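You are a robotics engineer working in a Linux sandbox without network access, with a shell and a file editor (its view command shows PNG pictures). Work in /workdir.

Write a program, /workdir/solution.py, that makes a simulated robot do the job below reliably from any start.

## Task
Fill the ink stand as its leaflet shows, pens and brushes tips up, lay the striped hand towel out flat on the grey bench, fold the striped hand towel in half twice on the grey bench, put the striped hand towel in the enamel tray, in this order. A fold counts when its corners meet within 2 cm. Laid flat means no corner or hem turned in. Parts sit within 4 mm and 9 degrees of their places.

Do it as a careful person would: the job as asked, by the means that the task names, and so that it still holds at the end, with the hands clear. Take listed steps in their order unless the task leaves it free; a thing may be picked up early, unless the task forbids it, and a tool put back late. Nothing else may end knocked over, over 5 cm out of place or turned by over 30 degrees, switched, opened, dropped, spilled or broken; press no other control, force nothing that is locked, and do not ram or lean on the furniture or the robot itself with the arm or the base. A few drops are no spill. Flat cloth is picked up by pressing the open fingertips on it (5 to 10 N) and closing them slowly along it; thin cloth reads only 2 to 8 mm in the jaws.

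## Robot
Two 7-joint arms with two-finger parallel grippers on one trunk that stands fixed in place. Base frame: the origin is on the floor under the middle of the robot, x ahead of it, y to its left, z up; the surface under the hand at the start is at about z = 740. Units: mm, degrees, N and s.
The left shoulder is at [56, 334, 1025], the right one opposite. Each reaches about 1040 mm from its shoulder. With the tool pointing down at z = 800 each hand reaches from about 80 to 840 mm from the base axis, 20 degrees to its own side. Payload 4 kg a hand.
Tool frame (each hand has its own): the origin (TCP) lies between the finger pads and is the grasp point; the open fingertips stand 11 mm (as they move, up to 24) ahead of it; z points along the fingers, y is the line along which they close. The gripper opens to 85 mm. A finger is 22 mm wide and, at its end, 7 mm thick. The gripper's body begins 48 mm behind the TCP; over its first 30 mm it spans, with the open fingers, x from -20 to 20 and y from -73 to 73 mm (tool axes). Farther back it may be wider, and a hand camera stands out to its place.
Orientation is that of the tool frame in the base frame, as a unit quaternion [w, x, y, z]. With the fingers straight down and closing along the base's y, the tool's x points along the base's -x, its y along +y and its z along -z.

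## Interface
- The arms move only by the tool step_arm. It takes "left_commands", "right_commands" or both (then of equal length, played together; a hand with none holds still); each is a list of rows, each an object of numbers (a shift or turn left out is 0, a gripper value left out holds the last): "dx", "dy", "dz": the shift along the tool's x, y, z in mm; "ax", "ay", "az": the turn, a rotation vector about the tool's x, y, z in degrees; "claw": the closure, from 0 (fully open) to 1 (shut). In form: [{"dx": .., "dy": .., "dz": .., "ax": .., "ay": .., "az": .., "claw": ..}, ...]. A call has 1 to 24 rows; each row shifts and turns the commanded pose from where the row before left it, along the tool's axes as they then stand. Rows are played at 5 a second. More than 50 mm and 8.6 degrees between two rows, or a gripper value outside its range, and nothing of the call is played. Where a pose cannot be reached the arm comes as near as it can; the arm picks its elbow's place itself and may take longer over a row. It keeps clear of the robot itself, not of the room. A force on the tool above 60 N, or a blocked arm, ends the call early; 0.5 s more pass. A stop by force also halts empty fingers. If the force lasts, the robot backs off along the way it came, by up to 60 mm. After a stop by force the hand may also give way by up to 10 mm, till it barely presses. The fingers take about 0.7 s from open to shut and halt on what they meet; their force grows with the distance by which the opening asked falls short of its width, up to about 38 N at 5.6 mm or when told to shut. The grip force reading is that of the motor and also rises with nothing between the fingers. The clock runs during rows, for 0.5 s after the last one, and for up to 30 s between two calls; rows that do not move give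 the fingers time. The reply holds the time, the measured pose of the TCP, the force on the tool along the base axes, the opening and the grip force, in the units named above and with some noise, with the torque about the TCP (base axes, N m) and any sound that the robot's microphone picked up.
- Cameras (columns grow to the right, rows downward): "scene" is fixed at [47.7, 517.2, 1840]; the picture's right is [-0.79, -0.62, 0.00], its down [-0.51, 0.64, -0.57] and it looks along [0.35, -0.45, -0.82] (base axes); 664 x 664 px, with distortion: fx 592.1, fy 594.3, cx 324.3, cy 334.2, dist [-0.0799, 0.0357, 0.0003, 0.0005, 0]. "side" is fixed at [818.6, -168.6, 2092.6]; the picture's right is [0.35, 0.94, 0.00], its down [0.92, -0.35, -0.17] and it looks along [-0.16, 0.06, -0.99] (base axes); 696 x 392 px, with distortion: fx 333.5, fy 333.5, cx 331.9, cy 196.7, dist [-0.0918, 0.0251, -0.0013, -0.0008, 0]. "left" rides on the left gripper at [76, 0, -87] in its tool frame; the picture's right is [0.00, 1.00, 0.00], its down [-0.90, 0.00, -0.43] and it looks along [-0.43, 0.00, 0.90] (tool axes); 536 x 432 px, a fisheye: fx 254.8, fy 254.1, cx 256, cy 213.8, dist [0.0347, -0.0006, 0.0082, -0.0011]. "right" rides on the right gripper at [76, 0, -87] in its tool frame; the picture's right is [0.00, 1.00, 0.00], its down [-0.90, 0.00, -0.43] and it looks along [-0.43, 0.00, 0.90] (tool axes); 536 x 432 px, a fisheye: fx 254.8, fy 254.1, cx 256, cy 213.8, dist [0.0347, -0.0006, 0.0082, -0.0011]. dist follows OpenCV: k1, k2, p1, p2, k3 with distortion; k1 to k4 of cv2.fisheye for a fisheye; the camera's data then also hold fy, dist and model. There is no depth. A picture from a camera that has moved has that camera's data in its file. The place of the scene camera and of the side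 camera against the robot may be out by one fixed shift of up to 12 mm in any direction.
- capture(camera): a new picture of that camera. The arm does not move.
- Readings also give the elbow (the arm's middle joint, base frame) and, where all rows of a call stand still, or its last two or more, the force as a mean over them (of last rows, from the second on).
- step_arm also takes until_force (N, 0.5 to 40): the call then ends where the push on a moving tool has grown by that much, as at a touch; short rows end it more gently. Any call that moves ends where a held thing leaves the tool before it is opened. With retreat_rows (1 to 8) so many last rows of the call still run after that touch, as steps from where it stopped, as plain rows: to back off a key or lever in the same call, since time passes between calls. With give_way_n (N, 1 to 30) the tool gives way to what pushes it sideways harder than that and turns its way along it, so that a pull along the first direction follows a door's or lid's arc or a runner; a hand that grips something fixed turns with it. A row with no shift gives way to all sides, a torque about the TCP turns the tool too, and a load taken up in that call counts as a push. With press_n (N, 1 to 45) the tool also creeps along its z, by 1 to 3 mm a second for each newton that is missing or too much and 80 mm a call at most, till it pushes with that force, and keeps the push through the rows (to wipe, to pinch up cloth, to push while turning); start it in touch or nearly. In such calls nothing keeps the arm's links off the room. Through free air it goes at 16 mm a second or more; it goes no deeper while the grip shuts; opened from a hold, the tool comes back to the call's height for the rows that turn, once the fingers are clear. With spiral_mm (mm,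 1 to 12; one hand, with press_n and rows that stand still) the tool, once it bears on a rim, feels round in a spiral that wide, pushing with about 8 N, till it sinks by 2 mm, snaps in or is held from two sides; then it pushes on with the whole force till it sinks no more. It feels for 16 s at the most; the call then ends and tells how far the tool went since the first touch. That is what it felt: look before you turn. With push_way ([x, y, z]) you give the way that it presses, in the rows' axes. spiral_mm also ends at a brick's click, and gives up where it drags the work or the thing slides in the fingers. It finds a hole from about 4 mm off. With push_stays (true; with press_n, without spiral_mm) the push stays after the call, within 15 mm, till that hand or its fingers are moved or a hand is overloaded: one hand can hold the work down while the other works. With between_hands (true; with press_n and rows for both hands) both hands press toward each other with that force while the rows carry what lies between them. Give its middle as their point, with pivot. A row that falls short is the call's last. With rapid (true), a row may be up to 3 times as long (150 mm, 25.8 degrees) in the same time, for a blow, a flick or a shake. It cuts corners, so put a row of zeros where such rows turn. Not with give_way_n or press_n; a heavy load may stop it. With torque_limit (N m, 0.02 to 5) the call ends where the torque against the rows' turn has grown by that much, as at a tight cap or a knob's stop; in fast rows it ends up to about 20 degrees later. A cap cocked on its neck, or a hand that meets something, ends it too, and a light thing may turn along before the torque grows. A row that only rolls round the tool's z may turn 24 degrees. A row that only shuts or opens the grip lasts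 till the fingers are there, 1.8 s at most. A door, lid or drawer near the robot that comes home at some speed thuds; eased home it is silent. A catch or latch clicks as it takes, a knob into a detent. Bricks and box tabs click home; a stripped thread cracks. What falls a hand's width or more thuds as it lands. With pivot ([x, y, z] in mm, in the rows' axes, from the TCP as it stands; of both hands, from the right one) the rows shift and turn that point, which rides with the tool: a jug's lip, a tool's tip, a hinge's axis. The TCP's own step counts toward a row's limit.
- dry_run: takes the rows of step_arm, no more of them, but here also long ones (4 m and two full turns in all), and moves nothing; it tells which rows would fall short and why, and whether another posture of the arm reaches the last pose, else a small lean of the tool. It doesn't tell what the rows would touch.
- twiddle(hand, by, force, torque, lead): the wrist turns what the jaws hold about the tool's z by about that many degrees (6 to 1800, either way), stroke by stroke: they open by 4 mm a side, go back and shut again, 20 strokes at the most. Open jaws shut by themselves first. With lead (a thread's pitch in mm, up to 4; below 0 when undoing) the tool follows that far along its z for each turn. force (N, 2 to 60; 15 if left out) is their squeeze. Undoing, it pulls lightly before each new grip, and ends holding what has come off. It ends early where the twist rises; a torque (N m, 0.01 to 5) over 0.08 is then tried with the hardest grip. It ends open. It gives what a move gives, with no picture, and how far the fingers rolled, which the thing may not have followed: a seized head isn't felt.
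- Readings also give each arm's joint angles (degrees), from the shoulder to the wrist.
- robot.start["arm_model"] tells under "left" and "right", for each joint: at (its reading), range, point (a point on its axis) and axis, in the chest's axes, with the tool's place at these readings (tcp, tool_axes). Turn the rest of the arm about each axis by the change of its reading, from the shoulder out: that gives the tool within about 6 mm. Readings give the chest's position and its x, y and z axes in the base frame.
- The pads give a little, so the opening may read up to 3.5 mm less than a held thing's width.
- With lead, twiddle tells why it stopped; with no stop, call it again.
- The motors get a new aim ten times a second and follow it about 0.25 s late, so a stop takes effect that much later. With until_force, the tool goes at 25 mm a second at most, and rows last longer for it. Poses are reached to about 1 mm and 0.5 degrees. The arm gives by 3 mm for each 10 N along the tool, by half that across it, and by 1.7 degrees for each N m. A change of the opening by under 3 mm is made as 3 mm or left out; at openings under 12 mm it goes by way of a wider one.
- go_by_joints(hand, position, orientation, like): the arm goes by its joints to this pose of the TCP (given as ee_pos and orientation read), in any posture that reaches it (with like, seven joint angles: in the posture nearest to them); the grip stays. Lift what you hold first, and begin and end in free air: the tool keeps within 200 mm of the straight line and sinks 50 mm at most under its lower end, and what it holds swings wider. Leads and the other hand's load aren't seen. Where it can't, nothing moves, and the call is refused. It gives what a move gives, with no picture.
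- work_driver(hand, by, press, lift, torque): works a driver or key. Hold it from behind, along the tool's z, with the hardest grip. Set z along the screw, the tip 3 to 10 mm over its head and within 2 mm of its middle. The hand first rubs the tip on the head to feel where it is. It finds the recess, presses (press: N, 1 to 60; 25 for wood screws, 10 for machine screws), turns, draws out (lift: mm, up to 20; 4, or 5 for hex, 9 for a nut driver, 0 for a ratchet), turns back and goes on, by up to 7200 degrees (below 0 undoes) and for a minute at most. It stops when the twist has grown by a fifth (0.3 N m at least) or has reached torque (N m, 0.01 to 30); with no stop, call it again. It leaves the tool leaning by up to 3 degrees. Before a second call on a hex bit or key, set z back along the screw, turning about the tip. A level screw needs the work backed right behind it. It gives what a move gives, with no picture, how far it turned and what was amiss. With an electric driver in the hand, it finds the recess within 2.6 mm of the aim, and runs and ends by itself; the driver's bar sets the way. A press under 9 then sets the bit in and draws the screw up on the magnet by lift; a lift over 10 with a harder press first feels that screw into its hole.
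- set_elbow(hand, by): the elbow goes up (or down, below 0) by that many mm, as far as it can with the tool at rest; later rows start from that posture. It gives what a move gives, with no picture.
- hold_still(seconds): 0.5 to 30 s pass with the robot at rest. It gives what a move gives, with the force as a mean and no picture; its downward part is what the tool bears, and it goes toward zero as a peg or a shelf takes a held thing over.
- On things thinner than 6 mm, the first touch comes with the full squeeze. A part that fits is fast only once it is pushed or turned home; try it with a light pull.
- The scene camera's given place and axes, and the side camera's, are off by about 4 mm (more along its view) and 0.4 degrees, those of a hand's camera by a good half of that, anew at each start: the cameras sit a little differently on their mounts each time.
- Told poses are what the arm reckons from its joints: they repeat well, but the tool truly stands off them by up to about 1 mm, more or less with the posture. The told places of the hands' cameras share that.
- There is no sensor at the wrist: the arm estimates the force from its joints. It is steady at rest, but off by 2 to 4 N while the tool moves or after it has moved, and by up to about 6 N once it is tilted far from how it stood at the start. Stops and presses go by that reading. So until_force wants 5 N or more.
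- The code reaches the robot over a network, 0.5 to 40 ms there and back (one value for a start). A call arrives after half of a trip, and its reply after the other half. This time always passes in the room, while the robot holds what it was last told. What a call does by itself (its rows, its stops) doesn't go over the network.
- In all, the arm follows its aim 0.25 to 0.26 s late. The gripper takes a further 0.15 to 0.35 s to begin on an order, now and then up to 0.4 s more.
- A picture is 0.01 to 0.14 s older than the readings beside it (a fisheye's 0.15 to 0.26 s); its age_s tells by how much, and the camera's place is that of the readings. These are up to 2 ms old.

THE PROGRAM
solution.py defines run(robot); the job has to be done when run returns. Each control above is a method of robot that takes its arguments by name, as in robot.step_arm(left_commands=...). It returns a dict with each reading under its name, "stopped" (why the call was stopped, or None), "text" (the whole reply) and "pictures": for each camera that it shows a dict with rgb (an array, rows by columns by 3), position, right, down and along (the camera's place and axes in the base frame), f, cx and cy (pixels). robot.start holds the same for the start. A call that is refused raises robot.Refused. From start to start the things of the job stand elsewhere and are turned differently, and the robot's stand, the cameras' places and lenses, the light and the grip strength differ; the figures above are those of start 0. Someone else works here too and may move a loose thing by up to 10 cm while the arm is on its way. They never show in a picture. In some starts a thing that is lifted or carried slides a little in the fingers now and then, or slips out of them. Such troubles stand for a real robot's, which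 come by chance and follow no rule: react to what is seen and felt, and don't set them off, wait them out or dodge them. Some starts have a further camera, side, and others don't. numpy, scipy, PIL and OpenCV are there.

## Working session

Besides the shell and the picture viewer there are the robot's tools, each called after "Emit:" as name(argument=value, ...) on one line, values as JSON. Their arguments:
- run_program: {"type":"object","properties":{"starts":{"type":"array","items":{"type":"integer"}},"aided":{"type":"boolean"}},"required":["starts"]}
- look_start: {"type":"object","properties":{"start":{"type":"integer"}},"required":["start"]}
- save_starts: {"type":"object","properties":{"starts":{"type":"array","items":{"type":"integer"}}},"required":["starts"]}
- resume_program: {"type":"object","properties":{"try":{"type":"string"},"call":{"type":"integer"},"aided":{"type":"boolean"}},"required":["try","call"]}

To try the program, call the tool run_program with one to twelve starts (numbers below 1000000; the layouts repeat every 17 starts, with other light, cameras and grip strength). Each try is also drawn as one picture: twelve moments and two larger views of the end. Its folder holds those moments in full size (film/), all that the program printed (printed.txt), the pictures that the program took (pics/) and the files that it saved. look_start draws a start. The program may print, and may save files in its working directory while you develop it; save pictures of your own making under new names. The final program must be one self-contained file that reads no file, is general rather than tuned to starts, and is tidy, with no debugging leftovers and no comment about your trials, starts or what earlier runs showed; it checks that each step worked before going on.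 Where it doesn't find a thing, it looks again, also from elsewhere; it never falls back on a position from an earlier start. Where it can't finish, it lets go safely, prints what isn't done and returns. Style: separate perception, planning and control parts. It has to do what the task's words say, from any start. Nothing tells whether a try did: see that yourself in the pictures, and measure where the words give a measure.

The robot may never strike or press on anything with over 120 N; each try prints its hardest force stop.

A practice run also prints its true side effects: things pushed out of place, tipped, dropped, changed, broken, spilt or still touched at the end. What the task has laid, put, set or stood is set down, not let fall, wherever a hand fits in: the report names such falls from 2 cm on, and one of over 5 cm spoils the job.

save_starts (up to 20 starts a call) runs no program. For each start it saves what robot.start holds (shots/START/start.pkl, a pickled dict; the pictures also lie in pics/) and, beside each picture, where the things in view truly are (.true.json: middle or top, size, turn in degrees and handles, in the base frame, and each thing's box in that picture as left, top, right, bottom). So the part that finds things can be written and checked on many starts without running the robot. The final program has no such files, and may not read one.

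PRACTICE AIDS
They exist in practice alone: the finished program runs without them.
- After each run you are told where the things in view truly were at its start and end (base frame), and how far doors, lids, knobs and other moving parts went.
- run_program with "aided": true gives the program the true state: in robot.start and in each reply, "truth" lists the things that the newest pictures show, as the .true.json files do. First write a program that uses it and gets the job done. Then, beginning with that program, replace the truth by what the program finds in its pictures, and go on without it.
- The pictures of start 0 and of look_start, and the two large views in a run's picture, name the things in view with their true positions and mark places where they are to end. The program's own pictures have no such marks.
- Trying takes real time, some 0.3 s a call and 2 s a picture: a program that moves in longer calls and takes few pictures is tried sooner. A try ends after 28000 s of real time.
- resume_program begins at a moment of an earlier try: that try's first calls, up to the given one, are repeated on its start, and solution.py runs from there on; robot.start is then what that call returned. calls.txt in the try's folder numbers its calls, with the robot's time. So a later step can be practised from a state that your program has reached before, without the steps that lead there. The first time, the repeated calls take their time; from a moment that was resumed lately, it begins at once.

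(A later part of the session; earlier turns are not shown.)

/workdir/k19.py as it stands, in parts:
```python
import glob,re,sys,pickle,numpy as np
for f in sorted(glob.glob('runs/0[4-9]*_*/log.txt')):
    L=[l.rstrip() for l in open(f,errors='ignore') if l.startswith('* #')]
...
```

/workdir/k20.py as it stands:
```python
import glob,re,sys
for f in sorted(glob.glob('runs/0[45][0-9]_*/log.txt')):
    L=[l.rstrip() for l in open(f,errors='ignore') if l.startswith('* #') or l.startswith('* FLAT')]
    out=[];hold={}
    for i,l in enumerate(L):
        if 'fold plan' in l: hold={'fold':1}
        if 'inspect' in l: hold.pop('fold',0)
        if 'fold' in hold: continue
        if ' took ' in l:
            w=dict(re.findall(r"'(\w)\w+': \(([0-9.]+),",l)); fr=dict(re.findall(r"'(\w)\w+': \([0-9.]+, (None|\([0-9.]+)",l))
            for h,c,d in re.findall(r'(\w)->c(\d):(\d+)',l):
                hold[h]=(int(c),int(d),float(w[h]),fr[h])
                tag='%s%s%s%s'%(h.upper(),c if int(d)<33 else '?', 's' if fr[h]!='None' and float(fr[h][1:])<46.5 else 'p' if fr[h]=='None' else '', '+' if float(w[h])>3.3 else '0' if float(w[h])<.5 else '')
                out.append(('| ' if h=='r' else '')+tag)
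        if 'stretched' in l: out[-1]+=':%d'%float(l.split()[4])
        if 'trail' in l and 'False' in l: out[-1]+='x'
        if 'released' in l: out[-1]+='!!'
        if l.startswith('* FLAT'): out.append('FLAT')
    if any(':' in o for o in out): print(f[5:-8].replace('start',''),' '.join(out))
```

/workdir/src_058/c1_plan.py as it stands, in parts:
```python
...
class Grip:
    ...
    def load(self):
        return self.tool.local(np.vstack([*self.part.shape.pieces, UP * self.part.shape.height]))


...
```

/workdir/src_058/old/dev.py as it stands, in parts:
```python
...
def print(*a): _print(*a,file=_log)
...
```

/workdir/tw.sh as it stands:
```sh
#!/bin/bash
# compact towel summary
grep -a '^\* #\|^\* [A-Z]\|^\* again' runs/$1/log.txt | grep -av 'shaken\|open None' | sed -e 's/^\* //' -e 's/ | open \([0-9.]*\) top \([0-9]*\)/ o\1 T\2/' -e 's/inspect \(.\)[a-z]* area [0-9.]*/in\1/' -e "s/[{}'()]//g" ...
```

```bash
cd /workdir; sed -i 's/0\[45\]\[0-9\]_/06[0-9]_/' k20.py; python k20.py | cut -c1-200; sed -i 's/0\[4-9\]\*_/06*_/' k19.py; python k19.py | sed -e "s/[',]//g" -e 's/  */ /g' | cut -c1-150; for s in 114 117; do echo == $s; W=120 ./tw.sh 060_start$s; done
```

```text
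060_100 | R0s L1:323!! FLAT
060_114 | R3 L2s:321x L2 | R0:422 | R0p+ | R2s L0p:404 L3:336!! L0 | R1:313!!
060_117 | R0s L?p:388 L1p:320x | R2p0 | R0p+ L2p0 L2p:418 L1p:292!! L1 | R0:334!!
060_12 | R3 L1:404 L2:334!! FLAT
060_15 | R0s L1:322!! FLAT
060_29 | R3 L1:407 L2:330!! FLAT
060_46 | R3 L1:430 | R1 L3:404 L0:339x | R3 L1:378 L2:335!! FLAT
060_63 | R3 L1:402 L2:324!! FLAT
060_66 | R0s L?p:330x | R3 L?0 L2:330!! FLAT
060_80 | R3 L2s:326!! FLAT
060_83 | R0s L1:318!! FLAT
060_97 | R3 L1:405 | R0 L1:334!! FLAT
060_100 f296 323.3 [154 152] true low x [237 247] hi [83 90] z [80 94] -> x [189 197] z [-51 -49]
060_114 f246 336.9 [160 162] true low x [241 252] hi [96 93] z [76 94] -> x [184 193] z [-61 -43]
060_114 f246 313.8 [157 139] true low x [231 253] hi [95 95] z [93 93] -> x [165 196] z [-65 -44]
060_117 f296 292.1 [148 140] true low x [240 207] hi [94 92] z [82 93] -> x [192 165] z [-41 -46]
060_117 f296 334.5 [154 154] true low x [245 232] hi [93 84] z [77 79] -> x [197 183] z [-46 -50]
060_12 f246 334.6 [141 142] true low x [228 225] hi [85 92] z [78 79] -> x [180 171] z [-79 -81]
060_15 f296 322.6 [167 173] true low x [260 254] hi [78 94] z [86 95] -> x [203 198] z [-45 -41]
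060_29 f246 330.3 [137 136] true low x [231 230] hi [93 94] z [78 78] -> x [174 170] z [-78 -79]
060_46 f246 335.1 [150 147] true low x [235 233] hi [84 84] z [79 80] -> x [180 179] z [-66 -60]
060_63 f246 324.8 [150 144] true low x [247 232] hi [ 99 102] z [76 79] -> x [190 173] z [-60 -74]
060_66 f296 330.7 [166 159] true low x [249 269] hi [87 97] z [ 81 105] -> x [193 221] z [-48 -15]
060_80 f246 326.7 [156 149] true low x [260 239] hi [101 97] z [79 94] -> x [204 171] z [-70 -35]
060_83 f296 318.7 [157 165] true low x [261 246] hi [84 93] z [80 95] -> x [206 196] z [-50 -33]
060_97 f246 334.9 [147 138] true low x [225 244] hi [98 76] z [83 88] -> x [156 194] z [-90 -57]
== 114
#16 t27 inr S0.92 h0 f78 c3:3 S0.89 h0 f50 c0:14 o0.33 T57 z [1 1 22 2]
#21 t38 took right: 2.5, 78.0, -1.0 r->c3:22
#30 t59 inl C0.96 h5 f78 c1:3 S0.93 h3 f78 c0:5 C0.52 h10 f8 c2:5 C0.52 h23 f78 X o0.36 T78 z [2 4 1 44]
#35 t70 took left: 2.0, 8.0, -1.0 l->c2:28
#38 t77 stretched 321
#43 t87 trail l False [25]
#54 t107 inr S0.99 h0 f78 c0:1 C0.97 h0 f78 c2:4 S0.94 h0 f54 c3:5 C0.54 h15 f6 X o0.49 T33 z [2 3 4 1]
#62 t136 took left: 2.5, 78.0, -1.0, right: 2.5, 78.0, -1.0 l->c2:19 r->c0:20
#65 t144 stretched 422
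#77 t167 inr C0.62 h5 f6 X o0.54 T33 z [2 1 -56 1]
#83 t179 took right: 11.2 r->c0:27
#96 t205 inr C0.84 h0 f32 c2:3 o0.4 T47 z [8 18 1 1]
#101 t214 took right: 2.5, 32.0, -1.0 r->c2:13
#111 t237 inl S0.93 h20 f72 X o0.39 T79 z [1 4 61 1]
#117 t252 took left: 3.1 l->c0:26
#120 t259 stretched 404
#131 t278 inl S0.94 h0 f78 c3:3 C0.81 h13 f40 c0:7 o0.53 T51 z [1 20 37 1]
#136 t294 took left: 2.5, 78.0, -1.0 l->c3:16
#139 t300 stretched 336
#144 t310 trail l True [160]
#146 t311 trail r True [162]
#149 t316 released x [184 193 -18 -17] o0.83 T20 z [1 20 -43 -61]
#156 t326 inr C0.82 h0 f78 c2:15 C0.77 h2 f78 c0:5 S0.76 h0 f78 c3:20 o0.83 T20 z [1 20 -42 -61]
#156 t326 open [320.8 -136.2] 4.3 2.2 diag 27
#162 t339 slid diag 24 x [268 254 7 17] o0.99 T20 z [1 20 7 1]
#169 t348 inr C0.92 h0 f78 c2:1 S0.91 h0 f78 c3:3 C0.80 h5 f78 c0:7 C0.50 h0 f78 c1:14 o0.99 T20 z [1 20 7 1]
#169 t348 open [390.8 -146.6] -1.7 ++ -+ -- 2.5 diag 24
#175 t360 slid diag 1 x [265 259 13 15] o0.99 T20 z [1 20 7 1]
#182 t370 inr C0.96 h0 f78 c2:2 S0.91 h0 f78 c3:3 C0.78 h8 f78 c0:7 o0.99 T20 z [1 20 7 1]
#182 t370 open [392.9 -144.7] -0.9 ++ -+ -- -1.5 diag 1
#189 t393 took left: 2.5, 78.0, -1.0, right: 2.5, 78.0, -1.0 l->c0:22 r->c1:7
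#192 t399 stretched 313
#197 t409 trail l True [157]
#199 t410 trail r True [139]
#202 t415 released x [-22 -5 165 196] o0.78 T7 z [-44 -65 1 1]
#209 t425 inr C0.95 h0 f78 c2:1 C0.94 h0 f78 c1:20 S0.93 h0 f78 c3:4 S0.69 h0 f78 c0:22 o0.79 T7 z [-44 -65 1 1]
#209 t425 open [305.1 -149.7] -5.4 ++ +- 0.4 diag 39
#215 t438 slid diag 12 x [16 22 268 269] o0.99 T12 z [12 1 1 1]
LIMIT
== 117
#16 t26 inr S0.96 h3 f42 c0:2 o0.26 T58 z [3 1 47 38]
#21 t37 took right: 2.7, 42.0, 1.0 r->c0:19
#30 t69 inl o0.43 T81 z [59 1 2 1]
#36 t88 took left: 2.4 l->c2:44
#39 t95 stretched 388
#50 t116 inl o0.55 T52 z [35 1 10 1]
#56 t132 took left: 2.4 l->c1:12
#59 t139 stretched 320
#64 t149 trail l False [0]
#76 t173 inr C0.52 h26 f38 c1:12 o0.41 T35 z [11 11 4 1]
#81 t186 took right: 0.0 r->c2:15
#89 t195 inr o0.42 T35 z [11 11 3 1]
#94 t212 took right: 4.1 r->c0:10
#103 t240 inl C0.71 h12 f34 X o0.25 T76 z [60 1 1 14]
#109 t255 took left: 0.0 l->c2:30
#117 t264 inl C0.61 h8 f34 X o0.26 T76 z [60 1 1 14]
#122 t282 took left: 2.7 l->c2:17
#125 t290 stretched 418
#136 t310 inl o0.48 T49 z [35 1 19 1]
#141 t322 took left: 2.4 l->c1:9
#144 t328 stretched 292
#149 t338 trail l True [148]
#151 t339 trail r True [140]
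#154 t344 released x [-25 0 192 165] o0.78 T13 z [-46 -41 1 13]
#161 t353 inr C0.96 h5 f78 c2:3 o0.78 T13 z [-46 -41 1 13]
#161 t353 open [368.7 -38.9] 0.8 3.2 diag 49
#167 t367 slid diag 28 x [6 33 284 244] o0.97 T13 z [1 1 2 13]
#174 t376 inr C0.77 h5 f78 c1:6 C0.76 h3 f78 c2:4 S0.67 h5 f78 c0:2 o0.97 T13 z [1 1 2 13]
#180 t397 took left: 2.7, 78.0, 1.0, right: 2.4, 78.0, 1.0 l->c1:18 r->c0:21
#183 t403 stretched 334
#188 t414 trail l True [154]
#190 t415 trail r True [154]
#193 t420 released x [-13 1 197 183] o0.83 T13 z [-50 -46 1 13]
#200 t429 inr C0.95 h2 f78 c2:4 S0.54 h5 f78 c0:10 o0.83 T13 z [-50 -46 1 13]
#200 t429 open [370.7 -37.6] 0.8 1.8 diag 30
LIMIT
```

```bash
cd /workdir; python - <<'E'
import glob,pickle
last=None
for f in sorted(glob.glob('runs/060_start117/cap*.pkl')):
    r=pickle.load(open(f,'rb')); T={t['name']:t for t in r['truth']}
    if 'pen board' in T and T['pen board']['centre']!=last: last=T['pen board']['centre']; print(f,last)
E
grep -a "#3[2-9] \|#4[0-9] " runs/060_start117/log.txt | cut -c1-150 | head -30; sed -n '/^class Relief/,/^def crossing_level/p' src/c1_plan.py
```

```text
runs/060_start117/cap004.pkl [498.0, 269.0, 749.0]
runs/060_start117/cap086.pkl [508.0, 268.0, 749.0]
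  #32 t75 L 2 [521.3  47.1 769. ] w44.0 g0 F [ 1.  -3.2 -1.2] {'until_force': 10.0} 
  #33 t77 L 5 [521.7  45.8 763.3] w44.9 g2 F [-1.6 -0.7  9.7] {'press_n': 9.0} 
  #34 t85 L 8 [522.9  46.5 766.2] w4.8 g7 F [ 0.9 -1.4  8.8] {'press_n': 9.0} 
  #35 t86 L 4 [522.   46.9 766.6] w4.1 g5 F [ 0.5 -1.5  2.5] {'press_n': 3.0} 
  #36 t88 L 1 [521.1  46.8 777. ] w2.4 g34 F [ 0.5 -1.   1.6]  
* #36 t88 took {'left': (2.4, None)} l->c2:44 | open 0.41 top 82 z [59  1 15  2]
  #37 t91 L 12 [ 442.1  127.3 1047.5] w2.4 g34 F [ 0.1 -0.8 -0.9]  
  #37 t91 R 12 [ 430.3 -193.9 1048.4] w2.7 g7 F [ 0.7 -0.8  0.1]  
  #39 t95 L 12 [ 442.8  163.9 1047.8] w2.4 g34 F [ 0.9 -5.5  0.3] {'until_force': 6.0} in row 10 (right hand): the force on the tool changed by as muc
  #39 t95 R 12 [ 428.5 -230.2 1048.5] w2.7 g7 F [-0.4  3.1  0.6] {'until_force': 6.0} in row 10 (right hand): the force on the tool changed by as much
* #39 t95 stretched 388.2 | open 0.14 top 301 z [284 180 234 108]
  #40 t96 L 1 [ 442.8  146.1 1048.2] w2.4 g34 F [ 1.3  0.  -0.2]  
  #40 t96 R 1 [ 429.9 -210.8 1048.5] w2.7 g6 F [ 1.  -0.4 -1.6]  
  #41 t100 L 8 [ 441.2  145.5 1047.9] w2.4 g34 F [ 0.6 -1.9 -0.6] {'rapid': 1.0} 
  #41 t100 R 8 [ 429.3 -210.  1047.9] w2.7 g7 F [ 0.3 -1.1 -1.2] {'rapid': 1.0} 
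* #41 t100 shaken | open 0.19 top 300 z [284 151 234  96]
  #42 t105 L 24 [559.1 158.4 799.2] w2.4 g34 F [-0.8 -3.3 -0.2]  
  #42 t105 R 24 [ 546.5 -230.6  799.9] w2.7 g7 F [ 0.9  3.4 -0.8]  
  #43 t107 L 2 [559.2 159.2 799.3] w30.4 g0 F [ 0.7 -1.1  1.3]  
  #44 t108 L 4 [563.  158.9 889.8] w30.4 g0 F [ 2.7 -0.5  1.8]  
  #45 t112 L 13 [387.2  39.  987.7] w85.2 g0 F [ 2.7 -0.6  2.4]  
  #47 cap left inspect<work_from_one_corner wall 350
  #48 t114 L 2 [387.7 -32.7 988.8] w85.2 g0 F [-0.8  0.4  1.4]   left hand out of reach, approached as far as the arm can: row 2 (row 2: the arm would
class Relief:
    """A height map of all that the hands have to keep clear of; before the first survey, a cautious guess."""

    CELL = 4.0

    def __init__(self, scene, without=None, towel=True):
        self.plan = plan = Plan([], (60.0, -1000.0), (1150.0, 760.0), BENCH_Z, self.CELL)
        if scene is None:
            self.heights, self.wall = BENCH_Z + np.where(plan.xy[..., 0] < 640.0, 190.0, 290.0), -650.0
            return
        bench = scene.resample(scene.bench, plan)
        known = np.zeros(bench.shape, bool)
        heights = np.full(bench.shape, BENCH_Z, np.float32)

        def add(mask, top):
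            heights[mask] = np.maximum(heights, top)[mask]
            known[grown(mask, 14 / self.CELL)] = True

        if scene.board is not None:
            add(plan.inside(footprint(scene.board, scene.board_size)), BOARD_TOP)
        if scene.tray is not None:
            floor = plan.inside(footprint(scene.tray, TRAY_SIZE - 30.0))
            add(floor, TRAY_FLOOR)
            add(plan.inside(footprint(scene.tray, TRAY_SIZE + 6.0)) & ~floor, TRAY_TOP)
        if scene.stand is not None:
            add(plan.inside(footprint(scene.stand, STAND_SIZE + 4.0)), STAND_TOP)
            for part in scene.seated - {without}:
                seat = scene.seat_of(part)
                if part.shape is BOTTLE:
                    add(plan.inside(footprint(seat, (32.0, 32.0))), SEAT_Z + 39.0)
                add(plan.near(seat.point, {BOTTLE: 12.0, POT: 19.0, PEN: 10.0}[part.shape]), SEAT_Z + part.shape.height)
        for part, spots in scene.spots.items():
            if part.shape is not PEN and spots and part not in scene.seated:
                add(plan.near(spots[0], 27.0), BENCH_Z if part is without else scene.floor_under(spots[0]) + part.shape.height)
        if scene.towel is not None:
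            cloth = scene.resample(scene.towel, plan)
            rise = np.minimum(85.0, 15.0 + 2.0 * self.CELL * ndimage.distance_transform_edt(cloth))
            add(cloth, BENCH_Z + rise * towel)
        if scene.leaflet is not None:
            local = scene.leaflet.local(np.dstack([plan.xy, heights]))
            add((local[..., 0] > -5.0) & (local[..., 0] < 280.0) & (np.abs(local[..., 1]) < 225.0), BENCH_Z + np.minimum(2.05 * (local[..., 0] + 5.0), 275.0))
        add(opened(shrunk(bench, 3) & scene.resample(scene.plan.seen & ~scene.bare, plan) & ~known, 2), BENCH_Z + 50.0)
        self.wall = float(plan.xy[bench][:, 1].min())
        heights[plan.xy[..., 1] < self.wall + 30.0] = 2000.0
        self.heights = heights
        free = bench & (heights < BENCH_Z + 1.0) & scene.resample(scene.plan.seen, plan)
        self.room = (ndimage.distance_transform_edt(free) * self.CELL).astype(np.float32)

    def clearance(self, pose, points):
        """The least height of these tool points above what lies under them."""
        world = pose.place(points)
        cells = np.clip(np.round((world[:, :2] - self.plan.low) / self.CELL).astype(int), 0, np.array(self.heights.shape) - 1)
        return float((world[:, 2] - self.heights[cells[:, 0], cells[:, 1]]).min())

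    def free_places(self, room, cost, count=150):
        """Bare places of the bench with so much room around them, the cheapest first."""
        places, rooms = self.plan.xy[::4, ::4].reshape(-1, 2), self.room[::4, ::4].ravel()
        places, rooms = places[rooms >= room], rooms[rooms >= room]
        return places[np.argsort(cost(places, rooms))][:count]


def crossing_level(hand, start, goal, relief, points):
```

```bash
cd /workdir; wc -l src/*.py; cat src/e1_work.py; cat src/c2_towel.py
```

```text
   102 src/a_head.py
   202 src/b1_view.py
   435 src/b2_things.py
   113 src/b3_scene.py
   265 src/b4_towel.py
   128 src/c0_arm.py
   313 src/c1_plan.py
   277 src/c2_towel.py
    20 src/cam.py
   106 src/d_hands.py
   125 src/e1_work.py
   281 src/e2_stand.py
   423 src/e3_towel.py
    27 src/e4_job.py
    15 src/kin.py
    36 src/x1.py
    25 src/x10.py
    21 src/x2.py
    30 src/x3.py
    24 src/x4.py
    23 src/x5.py
    25 src/x6.py
    25 src/x7.py
    35 src/x8.py
    27 src/x9.py
    29 src/y1.py
     9 src/y2.py
     6 src/y3.py
    14 src/y4.py
    27 src/y5.py
    10 src/y6.py
    50 src/y7.py
   100 src/z_log.py
  3348 total
class Unfinished(Exception):
    """A step of the job could not be done."""


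class Worker:
    """Looking and moving about over the bench, for all steps of the job."""

    PARKED = {"left": Pose(np.array([380.0, 490.0, 1080.0]), tool_axes(-20.0)),
              "right": Pose(np.array([420.0, -390.0, 1080.0]), tool_axes(15.0))}

    def __init__(self, robot):
        self.hands = Hands(robot)
        self.mount_error = {hand: np.zeros(6) for hand in HANDS}
        self.bench_tone = {hand: None for hand in HANDS}
        self.scene = None

    def look(self, hand):
        """A picture is a little older than its readings, so the arm first comes to rest."""
        hands = self.hands
        hands.rest()
        view = View(hands.picture(hand), hands.pose(hand), hands.opening(hand), self.mount_error[hand], self.bench_tone[hand])
        if self.bench_tone[hand] is None:
            self.bench_tone[hand] = view.bench_tone
        return view

    def reach(self, hand, goal, relief, load=None, opening=None, then=()):
        """Go up as far as the things on the way ask for, across, and down; tell whether the hand arrived.

        Where that, or the poses to come in `then`, would strain the arm, it crosses by its joints into a better posture.
        """
        hands, arm = self.hands, self.hands.arms[hand]
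        points = hand_points(85.0) if load is None else np.vstack([hand_points(40.0), load])
        for higher in (0.0, 110.0, None):
            start = hands.aim[hand]
            level = crossing_level(hand, start, goal, relief, points)
            crossing = [pose.at_height(level) for pose in (start, goal) if pose.point[2] < level]
            strain = arm.strain(hands.joints(hand), path_through(hand, [start, *crossing, goal, *then]), relief.wall)
            if strain <= 0.0:
                return hands.move(hand, *crossing, goal, opening=opening) is None
            swing = None if higher is None else swing_route(arm, hands.joints(hand), start, [goal, *then], level + higher, relief, points)
            note("strain", hand, strain, swing and swing.strain, swing and swing.joints)
            if swing is None or swing.strain > strain - 2.0:
                break
            if swing.leaving.point[2] > start.point[2] + 1.0:
                hands.move(hand, swing.leaving)
            if hands.swing(hand, swing.arrival, swing.joints):
                return hands.move(hand, goal, opening=opening) is None
        if strain > 18.0 or crossing and hands.move(hand, *crossing, opening=opening):
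            return False
        return hands.move(hand, goal, opening=opening) is None

    def make_way_for(self, hand, relief):
        other = "left" if hand == "right" else "right"
        if np.linalg.norm(self.hands.aim[other].point - self.PARKED[other].point) > 20.0:
            self.reach(other, self.PARKED[other], relief)

    def travel(self, hand, goal, relief, load=None, opening=None, then=()):
        """Move one hand with the other out of its way."""
        self.make_way_for(hand, relief)
        return self.reach(hand, goal, relief, load, opening, then)

    def look_down(self, hand, point, height, relief, **options):
        pose = viewpoint(hand, relief, point, height, **options)
        if pose is None:
            return None
        load = options.get("load")
        return self.look(hand) if self.travel(hand, pose, relief, load, opening=85.0 if load is None else None) else None

    def survey(self, aside=0.0):
        """Look over the whole bench from three places; `aside` shifts them for another try."""
        relief = Relief(self.scene)
        left, right, middle = (camera_above(hand, (x + 0.4 * aside, y + aside), 440.0, 0.0, 15.0)
                               for hand, x, y in (("left", 480.0, 280.0), ("right", 480.0, -350.0), ("right", 490.0, -70.0)))
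        self.reach("right", right, relief, opening=85.0)
        self.reach("left", left, relief, opening=85.0)
        views = [self.look("left"), self.look("right")]
        self.travel("right", middle, relief)
        views.append(self.look("right"))
        self.scene = read_scene(views, self.scene)

    def pinch(self, tools, opening, inward, layered):
        """Press the open fingertips on the cloth and close them slowly, with a level shift `inward` for each hand; tell whether all hold it.

        Where the cloth lies `layered` they press harder, so that the lower layers come along.
        """
        hands, press = self.hands, 15.0 if layered else 9.0
        hands.follow({hand: [tool] for hand, tool in tools.items()}, until_force=10.0)
        hands.stay(tools, 5, press_n=press)
        last = 14.0 if layered else 0.0
        openings = [*np.linspace(opening, last, int((opening - last) / 6.1) + 2)[1:], *[0.0] * layered]
        starts = dict(hands.aim)
        for _ in range(4):
            paths = {hand: [starts[hand].shifted(at(inward[hand], 0.0) * (1.0 - width / opening)).at_height(hands.aim[hand].point[2]) for width in openings]
                     for hand in tools}
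            if hands.play(paths, openings, press_n=press) is None:
                break
            openings = [width for width in openings[:-1] if width < min(map(hands.opening, tools)) - 3.0] + [0.0]
        if not layered and max(hands.opening(hand) for hand in tools) > 4.5:
            hands.stay(tools, 4, opening=0.0, press_n=3.0)
        hands.follow({hand: [hands.aim[hand].shifted(UP * 12.0)] for hand in tools})
        hands.forget_press(tools)
        return all(map(self.has_cloth, tools))

    def has_cloth(self, hand):
        return 0.5 < self.hands.opening(hand) < 20.0

    def unpinch(self, names, opening):
        """The reverse of a pinch, from just above the ground: the fingertips spread the ridge out again."""
        hands = self.hands
        hands.follow({hand: [hands.aim[hand].shifted(-UP * 14.0)] for hand in names}, until_force=7.0)
        hands.stay(names, 3, press_n=7.0)
        openings = np.linspace(16.0, opening, int(opening / 8.0))
        hands.play({hand: [hands.aim[hand]] * len(openings) for hand in names}, openings, press_n=7.0)
        hands.follow({hand: [hands.aim[hand].shifted(UP * 50.0)] for hand in names})
        hands.forget_press(names)

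    def stand_back(self):
        """Leave both hands open and clear of everything; what one still holds is first lowered till it rests."""
        hands = self.hands
        for hand in HANDS:
            if 0.5 < hands.opening(hand) < 45.0 and hands.grip_force(hand) > 2.5:
                hands.move(hand, hands.aim[hand].at_height(BENCH_Z + 20.0), until_force=6.0)
                hands.stay([hand], 3, opening=hands.opening(hand) + 15.0)
        for hand in HANDS:
            self.reach(hand, self.PARKED[hand], Relief(self.scene))

# --------------------------------------------------------------------------------------
# Planning: the towel
# --------------------------------------------------------------------------------------

HEM_OPENING, HEM_DEPTH, HEM_OFFSET = 44.0, 27.0, 13.0
LONG_SPAN, HANGING = TOWEL_LENGTH - 2 * HEM_OFFSET, 200.0
PAST_EDGE, EDGE_CLEARANCE, EDGE_LEAN = 10.0, 45.0, 32.0
RIDGE_OPENING, RIDGE_INSET = 80.0, 32.0


def tip_pose(point, facing, lean=(0.0, 0.0)):
    """The tool pose that has the closed fingertips at a point."""
    axes = tool_axes(facing, lean)
    return Pose(np.asarray(point, float) - axes[:, 2] * FINGER_REACH, axes)


def tip_of(pose):
    return pose.place(UP * FINGER_REACH)


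def flat_place(relief, scene):
    """The frame of the open towel on the bench, x along its stripes, with the most room for it and the fingers."""
    shares = np.linspace(-0.5, 0.5, 15)
    sides = [(grid([-0.5], shares), 9.0), (grid([0.5], shares), 30.0), (grid(shares, [-0.5, 0.5]), 14.0)]
    rim = np.vstack([points for points, _ in sides]) * [TOWEL_WIDTH, TOWEL_LENGTH]
    wanted = np.concatenate([np.full(len(points), room) for points, room in sides])
    middles = grid(scene.front + TOWEL_WIDTH / 2 + np.arange(4.0, 90.0, 3.0), scene.stand.point[1] + np.arange(-150.0, 200.0, 4.0))
    best = None
    for yaw in np.arange(-16.0, 16.1, 2.0):
        spare = relief.plan.values(relief.room, middles[:, None] + rim @ turn_z(yaw)[:2, :2].T) - wanted
        scores = -np.log(np.exp(-spare / 6.0).sum(1)) * 6.0 - 0.15 * abs(yaw)
        if best is None or scores.max() > best[0]:
            best = scores.max(), level_frame(middles[scores.argmax()], BENCH_Z, yaw)
    return best[1]


@dataclass
class Hold:
    """A pinch on the towel: where the tool presses, and how it shifts while the jaws close."""
    hand: str
    tool: Pose
    opening: float
    shift: np.ndarray
    camera_inward: bool = True
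    corner: Corner = None
    tilt: float = 0.0
    layered: bool = False

    def pose(self, frame, x, y, height, lean=(0.0, 0.0)):
        """The tool over a point of a frame with its jaws closing along x; y, also of the lean, is towards the hand's own side."""
        side = SIDE[self.hand]
        axes = frame.axes @ turn([0.0, lean[0], 0.0]) @ tool_axes(-90.0 * side * (1.0 if self.camera_inward else -1.0), (0.0, side * (lean[1] + self.tilt)))
        return Pose(frame.place([x, y * side, height]) - axes[:, 2] * FINGER_REACH, axes)

    def near_pose(self, frame, x, y, height, lean=0.0):
        """Close to the robot the wrist has to lean ahead: as little as will do."""
        poses = [self.pose(frame, x, y, height, (more, 0.0)) for more in np.arange(lean, max(lean, 44.0) + 1.0, 2.0)]
        return next((pose for pose in poses if reachable(self.hand, pose.shifted([-6.0, 0.0, 0.0]), 180.0)), poses[-1])


def pinch_pose(hand, point, facing, opening, relief, scene):
    """A tool with both open fingertips just over the ground, leaning only about the line of its jaws; None if there is none."""
    floor = scene.floor_under(point)
    for tilt in (0.0, 7.0, -7.0, 14.0, -14.0, 21.0, -21.0):
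        tool = tip_pose(at(point - way(facing) * 0.3 * tilt, floor + 5.0 + 0.2 * abs(tilt)), facing, way(facing) * tilt)
        fingers = tool.place(box_points((-4, -opening / 2 - 5, FINGER_REACH), (4, opening / 2 + 5, FINGER_REACH)))
        if reachable(hand, tool, 130.0) and fingers[:, 0].min() > scene.front and relief.clearance(tool, hand_points(opening + 2.0)) > 2.0:
            return tool
    return None


def corner_holds(hand, corner, relief, scene, other_way=False):
    """At a corner, closing across its long hem. Where little of it lies free, the outer finger sweeps it up from the bench."""
    depth, shift = (HEM_DEPTH, 0.0) if (corner.free > 46.0) != other_way else (HEM_DEPTH - 13.0, HEM_OPENING / 2)
    point, holds = corner.inside(HEM_OFFSET, depth), []
    for inward in (True, False):
        tool = pinch_pose(hand, point, heading(corner.long * (1.0 if inward else -1.0)), HEM_OPENING, relief, scene)
        if tool is not None:
            holds.append(Hold(hand, tool, HEM_OPENING, corner.short * shift, inward, corner))
    return holds


def plain_holds(hand, point, relief, scene):
    """From above on whatever lies there, with the jaws turned any way."""
    pointing = heading(at(point, 0.0) - shoulder(hand))
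    tools = [pinch_pose(hand, point, pointing + turned, HEM_OPENING, relief, scene) for turned in (0.0, 45.0, -45.0, 90.0, -90.0)]
    return [Hold(hand, tool, HEM_OPENING, np.zeros(2)) for tool in tools if tool is not None][:1]


def sliding_poses(hand, start, goal, facing, relief):
    """Closed fingertips over two points of the bench, turned alike and as near to `facing` as may be; None if there are none."""
    for lean in (0.0, 10.0, 20.0):
        for turned in (0.0, 45.0, -45.0, 90.0, -90.0, 135.0, -135.0, 180.0):
            poses = [tip_pose(at(point, BENCH_Z + 6.0), facing + turned, (lean, 0.0)) for point in (start, goal)]
            if all(reachable(hand, pose, 130.0) and relief.clearance(pose, hand_points(0.0)) > 2.0 for pose in poses):
                return poses
    return None


def hands_apart(first, second):
    """The least distance between two hands at these tool poses."""
    points = hand_points(HEM_OPENING)
    return float(np.linalg.norm(first.place(points)[:, None] - second.place(points), axis=-1).min())


def raise_route(hold, place, tool):
    """Up from where the tool is, till the towel hangs free from one hand."""
    start = place.local(tip_of(tool))
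    return [hold.pose(place, 0.4 * start[0], 0.5 * start[1] * SIDE[hold.hand], 230.0, (0.0, 10.0)),
            hold.pose(place, -5.0, -190.0, 465.0, (0.0, 30.0))]


def draw_route(hold, place):
    """Down towards the hand's own side, so that the towel trails out on the bench."""
    return [hold.pose(place, -5.0, -170.0, 400.0, (0.0, 30.0)), hold.pose(place, 10.0, 255.0, 62.0, (0.0, 10.0))]


def hang_pose(hold, place, span):
    return hold.pose(place, -20.0, span / 2, 285.0, (12.0, 0.0))


def drag_way(start, end, length):
    """Distances and heights for the hands: down till what hangs from them lands at `start`, then round it towards `end`."""
    arc = [way(angle) * length * [np.sign(end - start), 1.0] + [start, 0.0] for angle in (90.0, 68.0, 48.0, 28.0)]
    return [(start, length + 40.0), *arc]


def diagonal_route(hold, place, span, away):
    """Lay what hangs between the hands on the bench and draw it out, going away from the robot or towards it."""
    start, end = (-TOWEL_WIDTH / 2 - 20.0, 100.0) if away else (TOWEL_WIDTH / 2, -100.0)
    steps = [*drag_way(start, end, 150.0 if span > LONG_SPAN + 35.0 else HANGING), (end, 36.0)]
    return [hold.near_pose(place, x, span / 2, height, 6.0) for x, height in steps]


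def edge_route(hold, edge, span):
    """From the far side to just beyond the bench's front edge; the last pose but one is a place to look from."""
    start = TOWEL_WIDTH + 10.0
    return [*(hold.near_pose(edge, x, span / 2, height, 5.0) for x, height in drag_way(start, 0.0, HANGING)), hold.near_pose(edge, -PAST_EDGE, span / 2, 14.0)]


def second_places(anchor, held, diagonal_end, corners, tips):
    """Where the other end of the held long hem may be: corners, then mere tips, the likeliest first.

    Failing that the far end will do, unless the towel has just been laid down by that diagonal.
    """
    def beyond(point):
        return distance(point, held) > TOWEL_LENGTH + 4.0

    def fits(corner):
        return distance(corner.point, held) > 265.0 if anchor is None else corner.striped != anchor.striped and distance(corner.point, held) > 180.0

    corners = [corner for corner in corners if corner.score > 0.5 and corner.height < 16.0 and fits(corner)]
    corners.sort(key=lambda corner: beyond(corner.point) - corner_merit(corner))
    tips = [tip for tip in tips if distance(tip, held) > 220.0]
    if diagonal_end is None:
        return corners, sorted(tips, key=lambda tip: -distance(tip, held))[:2]
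    across = way(heading(diagonal_end - held) + 90.0)

    def aside(point):
        return abs((point - held[:2]) @ across)

    return ([corner for corner in corners if aside(corner.point) > 70.0 and not beyond(corner.point)],
            sorted((tip for tip in tips if aside(tip) > 70.0), key=lambda tip: -aside(tip))[:2])


def hem_to_lay_anew(cloth, frame, found, better):
    """The ends of the better long hem of an open towel, or of the worse. One that is turned in is taken where the hem begins."""
    far, near = (((x, 1) in found) + ((x, -1) in found) for x in (1, -1))
    x, ends = 1 if far == near or (far > near) == better else -1, []
    for y in (1, -1):
        end = corner_of(frame, x, y)
        along = next((along for along in np.arange(0.0, 48.0, 4.0) if cloth.covered(end.inside(along + np.array([[-3.0], [10.0]]), 5.0)) == 1.0), 48.0)
        end.point, end.striped = found[x, y].point if (x, y) in found else end.inside(along, 0.0), y > 0
        ends.append(end)
    return ends


@dataclass
class Drape:
    """How to lift the towel by a crease and lay it down again, drawn out along the x of `end`.

    `start` and `end` are frames with their origin between the hands, which are `span` apart along y; `length` hangs
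    below them. The lower hem is sunk by `sink` beyond an `edge` and drawn over it, so that it cannot tuck under.
    """
    start: Pose
    end: Pose
    span: float
    length: float
    lean: float
    edge: Pose
    sink: float

    OPENING = 22.0

    def low(self, hold):
        """The height of the fingertips' middle when the lower one is just over the ground."""
        return 4.0 + (self.OPENING / 2 + 7.0) * np.sin(np.radians(self.lean)) + 0.1 * abs(hold.tilt)

    def lift_route(self, hold):
        """Up till the towel hangs free, and round to beyond the edge."""
        shift, swing = self.edge.place([-EDGE_CLEARANCE, 0.0, 0.0]) - self.start.point, wrap(self.edge.yaw - self.start.yaw)
        return [hold.pose(level_frame(self.start.point + shift * share, self.edge.point[2], self.start.yaw + swing * share),
                          0.0, self.span / 2, self.length + 42.0, (EDGE_LEAN * share, 0.0)) for share in np.linspace(0.0, 1.0, 9)]

    def lay_route(self, hold):
        half, low, radius = self.span / 2, self.low(hold), self.length - self.sink
        arc = [(-EDGE_CLEARANCE, radius), (0.0, radius), *(way(angle) * radius for angle in (60.0, 35.0))]
        ending = [(-20.0, low + 14.0, self.lean), (0.0, low, self.lean)]
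        return [*(hold.pose(self.edge, x, half, height, (EDGE_LEAN, 0.0)) for x, height in arc),
                *(hold.pose(self.end, x, half, height, (lean, 0.0)) for x, height, lean in ending)]

    def route(self, hold):
        return self.lift_route(hold) + self.lay_route(hold)

    def retreat(self, hold):
        """Off the cloth along the fingers without lifting it, then up."""
        lean = self.lean
        ahead, up = np.sin(np.radians(lean)) * 36.0, np.cos(np.radians(lean)) * 24.0
        return [hold.pose(self.end, ahead, self.span / 2, self.low(hold) + up, (0.8 * lean, 0.0)),
                hold.pose(self.end, 1.2 * ahead, self.span / 2, self.low(hold) + 75.0, (0.5 * lean, 0.0))]

    def spare(self, holds, relief):
        """The room that the hands have at the end, in mm; far below 0 if it is out of reach."""
        body = hand_points(self.OPENING)
        body = body[body[:, 2] < 0.0]
        return min(relief.clearance(pose, body) if reachable(hold.hand, pose, 135.0) else -500.0
                   for hold in holds for pose in self.lay_route(hold)[4:] + self.retreat(hold))


def best_drape(plans, holds, relief):
    """The first of these plans that leaves the hands room, or else the least cramped."""
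    return max(plans, key=lambda plan: min(6.0, plan.spare(holds, relief)))


def crease_holds(crease, span, layered, relief):
    """Both hands on a crease that is to be, the left at its near end, with their wrists tilted clear of each other and of things."""
    opening = HEM_OPENING + 6.0 * layered
    body = hand_points(opening)
    body = body[body[:, 2] < 0.0]

    def hold_at(hand, tilt):
        hold = Hold(hand, None, opening, np.zeros(2), hand == "left", None, tilt, layered)
        hold.tool = hold.pose(crease, 0.0, span / 2, 5.0 + 0.1 * abs(tilt))
        return hold

    def merit(holds):
        room = min(relief.clearance(hold.tool, body) if reachable(hold.hand, hold.tool) else -500.0 for hold in holds)
        return min(room, hands_apart(*(hold.tool for hold in holds)) - 18.0, 8.0) - 0.05 * sum(abs(hold.tilt) for hold in holds)

    return max(([hold_at("left", left), hold_at("right", right)] for left in (0.0, 7.0, 14.0, 21.0) for right in (0.0, 7.0, -7.0, -14.0)), key=merit)


def trailing_pose(frame, x, height, lean=0.0):
    """The fingertips over the x of a frame, the jaws closing across it and the camera looking back."""
    axes = frame.axes @ turn([0.0, lean, 0.0]) @ tool_axes(180.0)
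    return Pose(frame.place([x, 0.0, height]) - axes[:, 2] * FINGER_REACH, axes)


def leading_end(packet):
    """Where to gather the folded towel's right end, as a frame with x pointing out of it. One finger is at the last crease,
    where all layers hang together."""
    local = [packet.depth / 2 - RIDGE_OPENING / 2 - 3.0, RIDGE_INSET - packet.breadth / 2, 0.0]
    return level_frame(packet.frame.place(local), BENCH_Z, packet.frame.yaw - 90.0)


def tray_route(start, tray):
    """Draw the folded towel over the tray's side and across it, askew as it trails. It stays low, for hanging free it would curl up."""
    across = level_frame(tray.point, TRAY_FLOOR, wrap(tray.yaw, 180.0) - 90.0)
    end, slope = TRAY_SIZE[1] / 2 - 25.0, 0.25
    aside = np.clip(across.local(start.point)[1] + slope * (end - across.local(start.point)[0]), 10.0, 50.0)
    before = np.clip(across.local(start.point)[0] + 50.0, -135.0, -95.0)
    steps = [(before, 62.0, -20.0), (-70.0, 62.0, -20.0), (25.0, 52.0, -15.0), (end, 30.0, -5.0), (end, 12.0, 0.0)]
    choices = [[trailing_pose(start, 0.0, 56.0, lean) for lean in (-16.0, -8.0, 0.0)]]
    choices += [[trailing_pose(across.shifted(across.axes[:, 1] * (aside - slope * (end - x))), x, height, lean + more) for more in (0.0, 8.0, 16.0)]
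                for x, height, lean in steps]
    return [next((pose for pose in poses if reachable("right", pose, 180.0)), poses[0]) for poses in choices]
```

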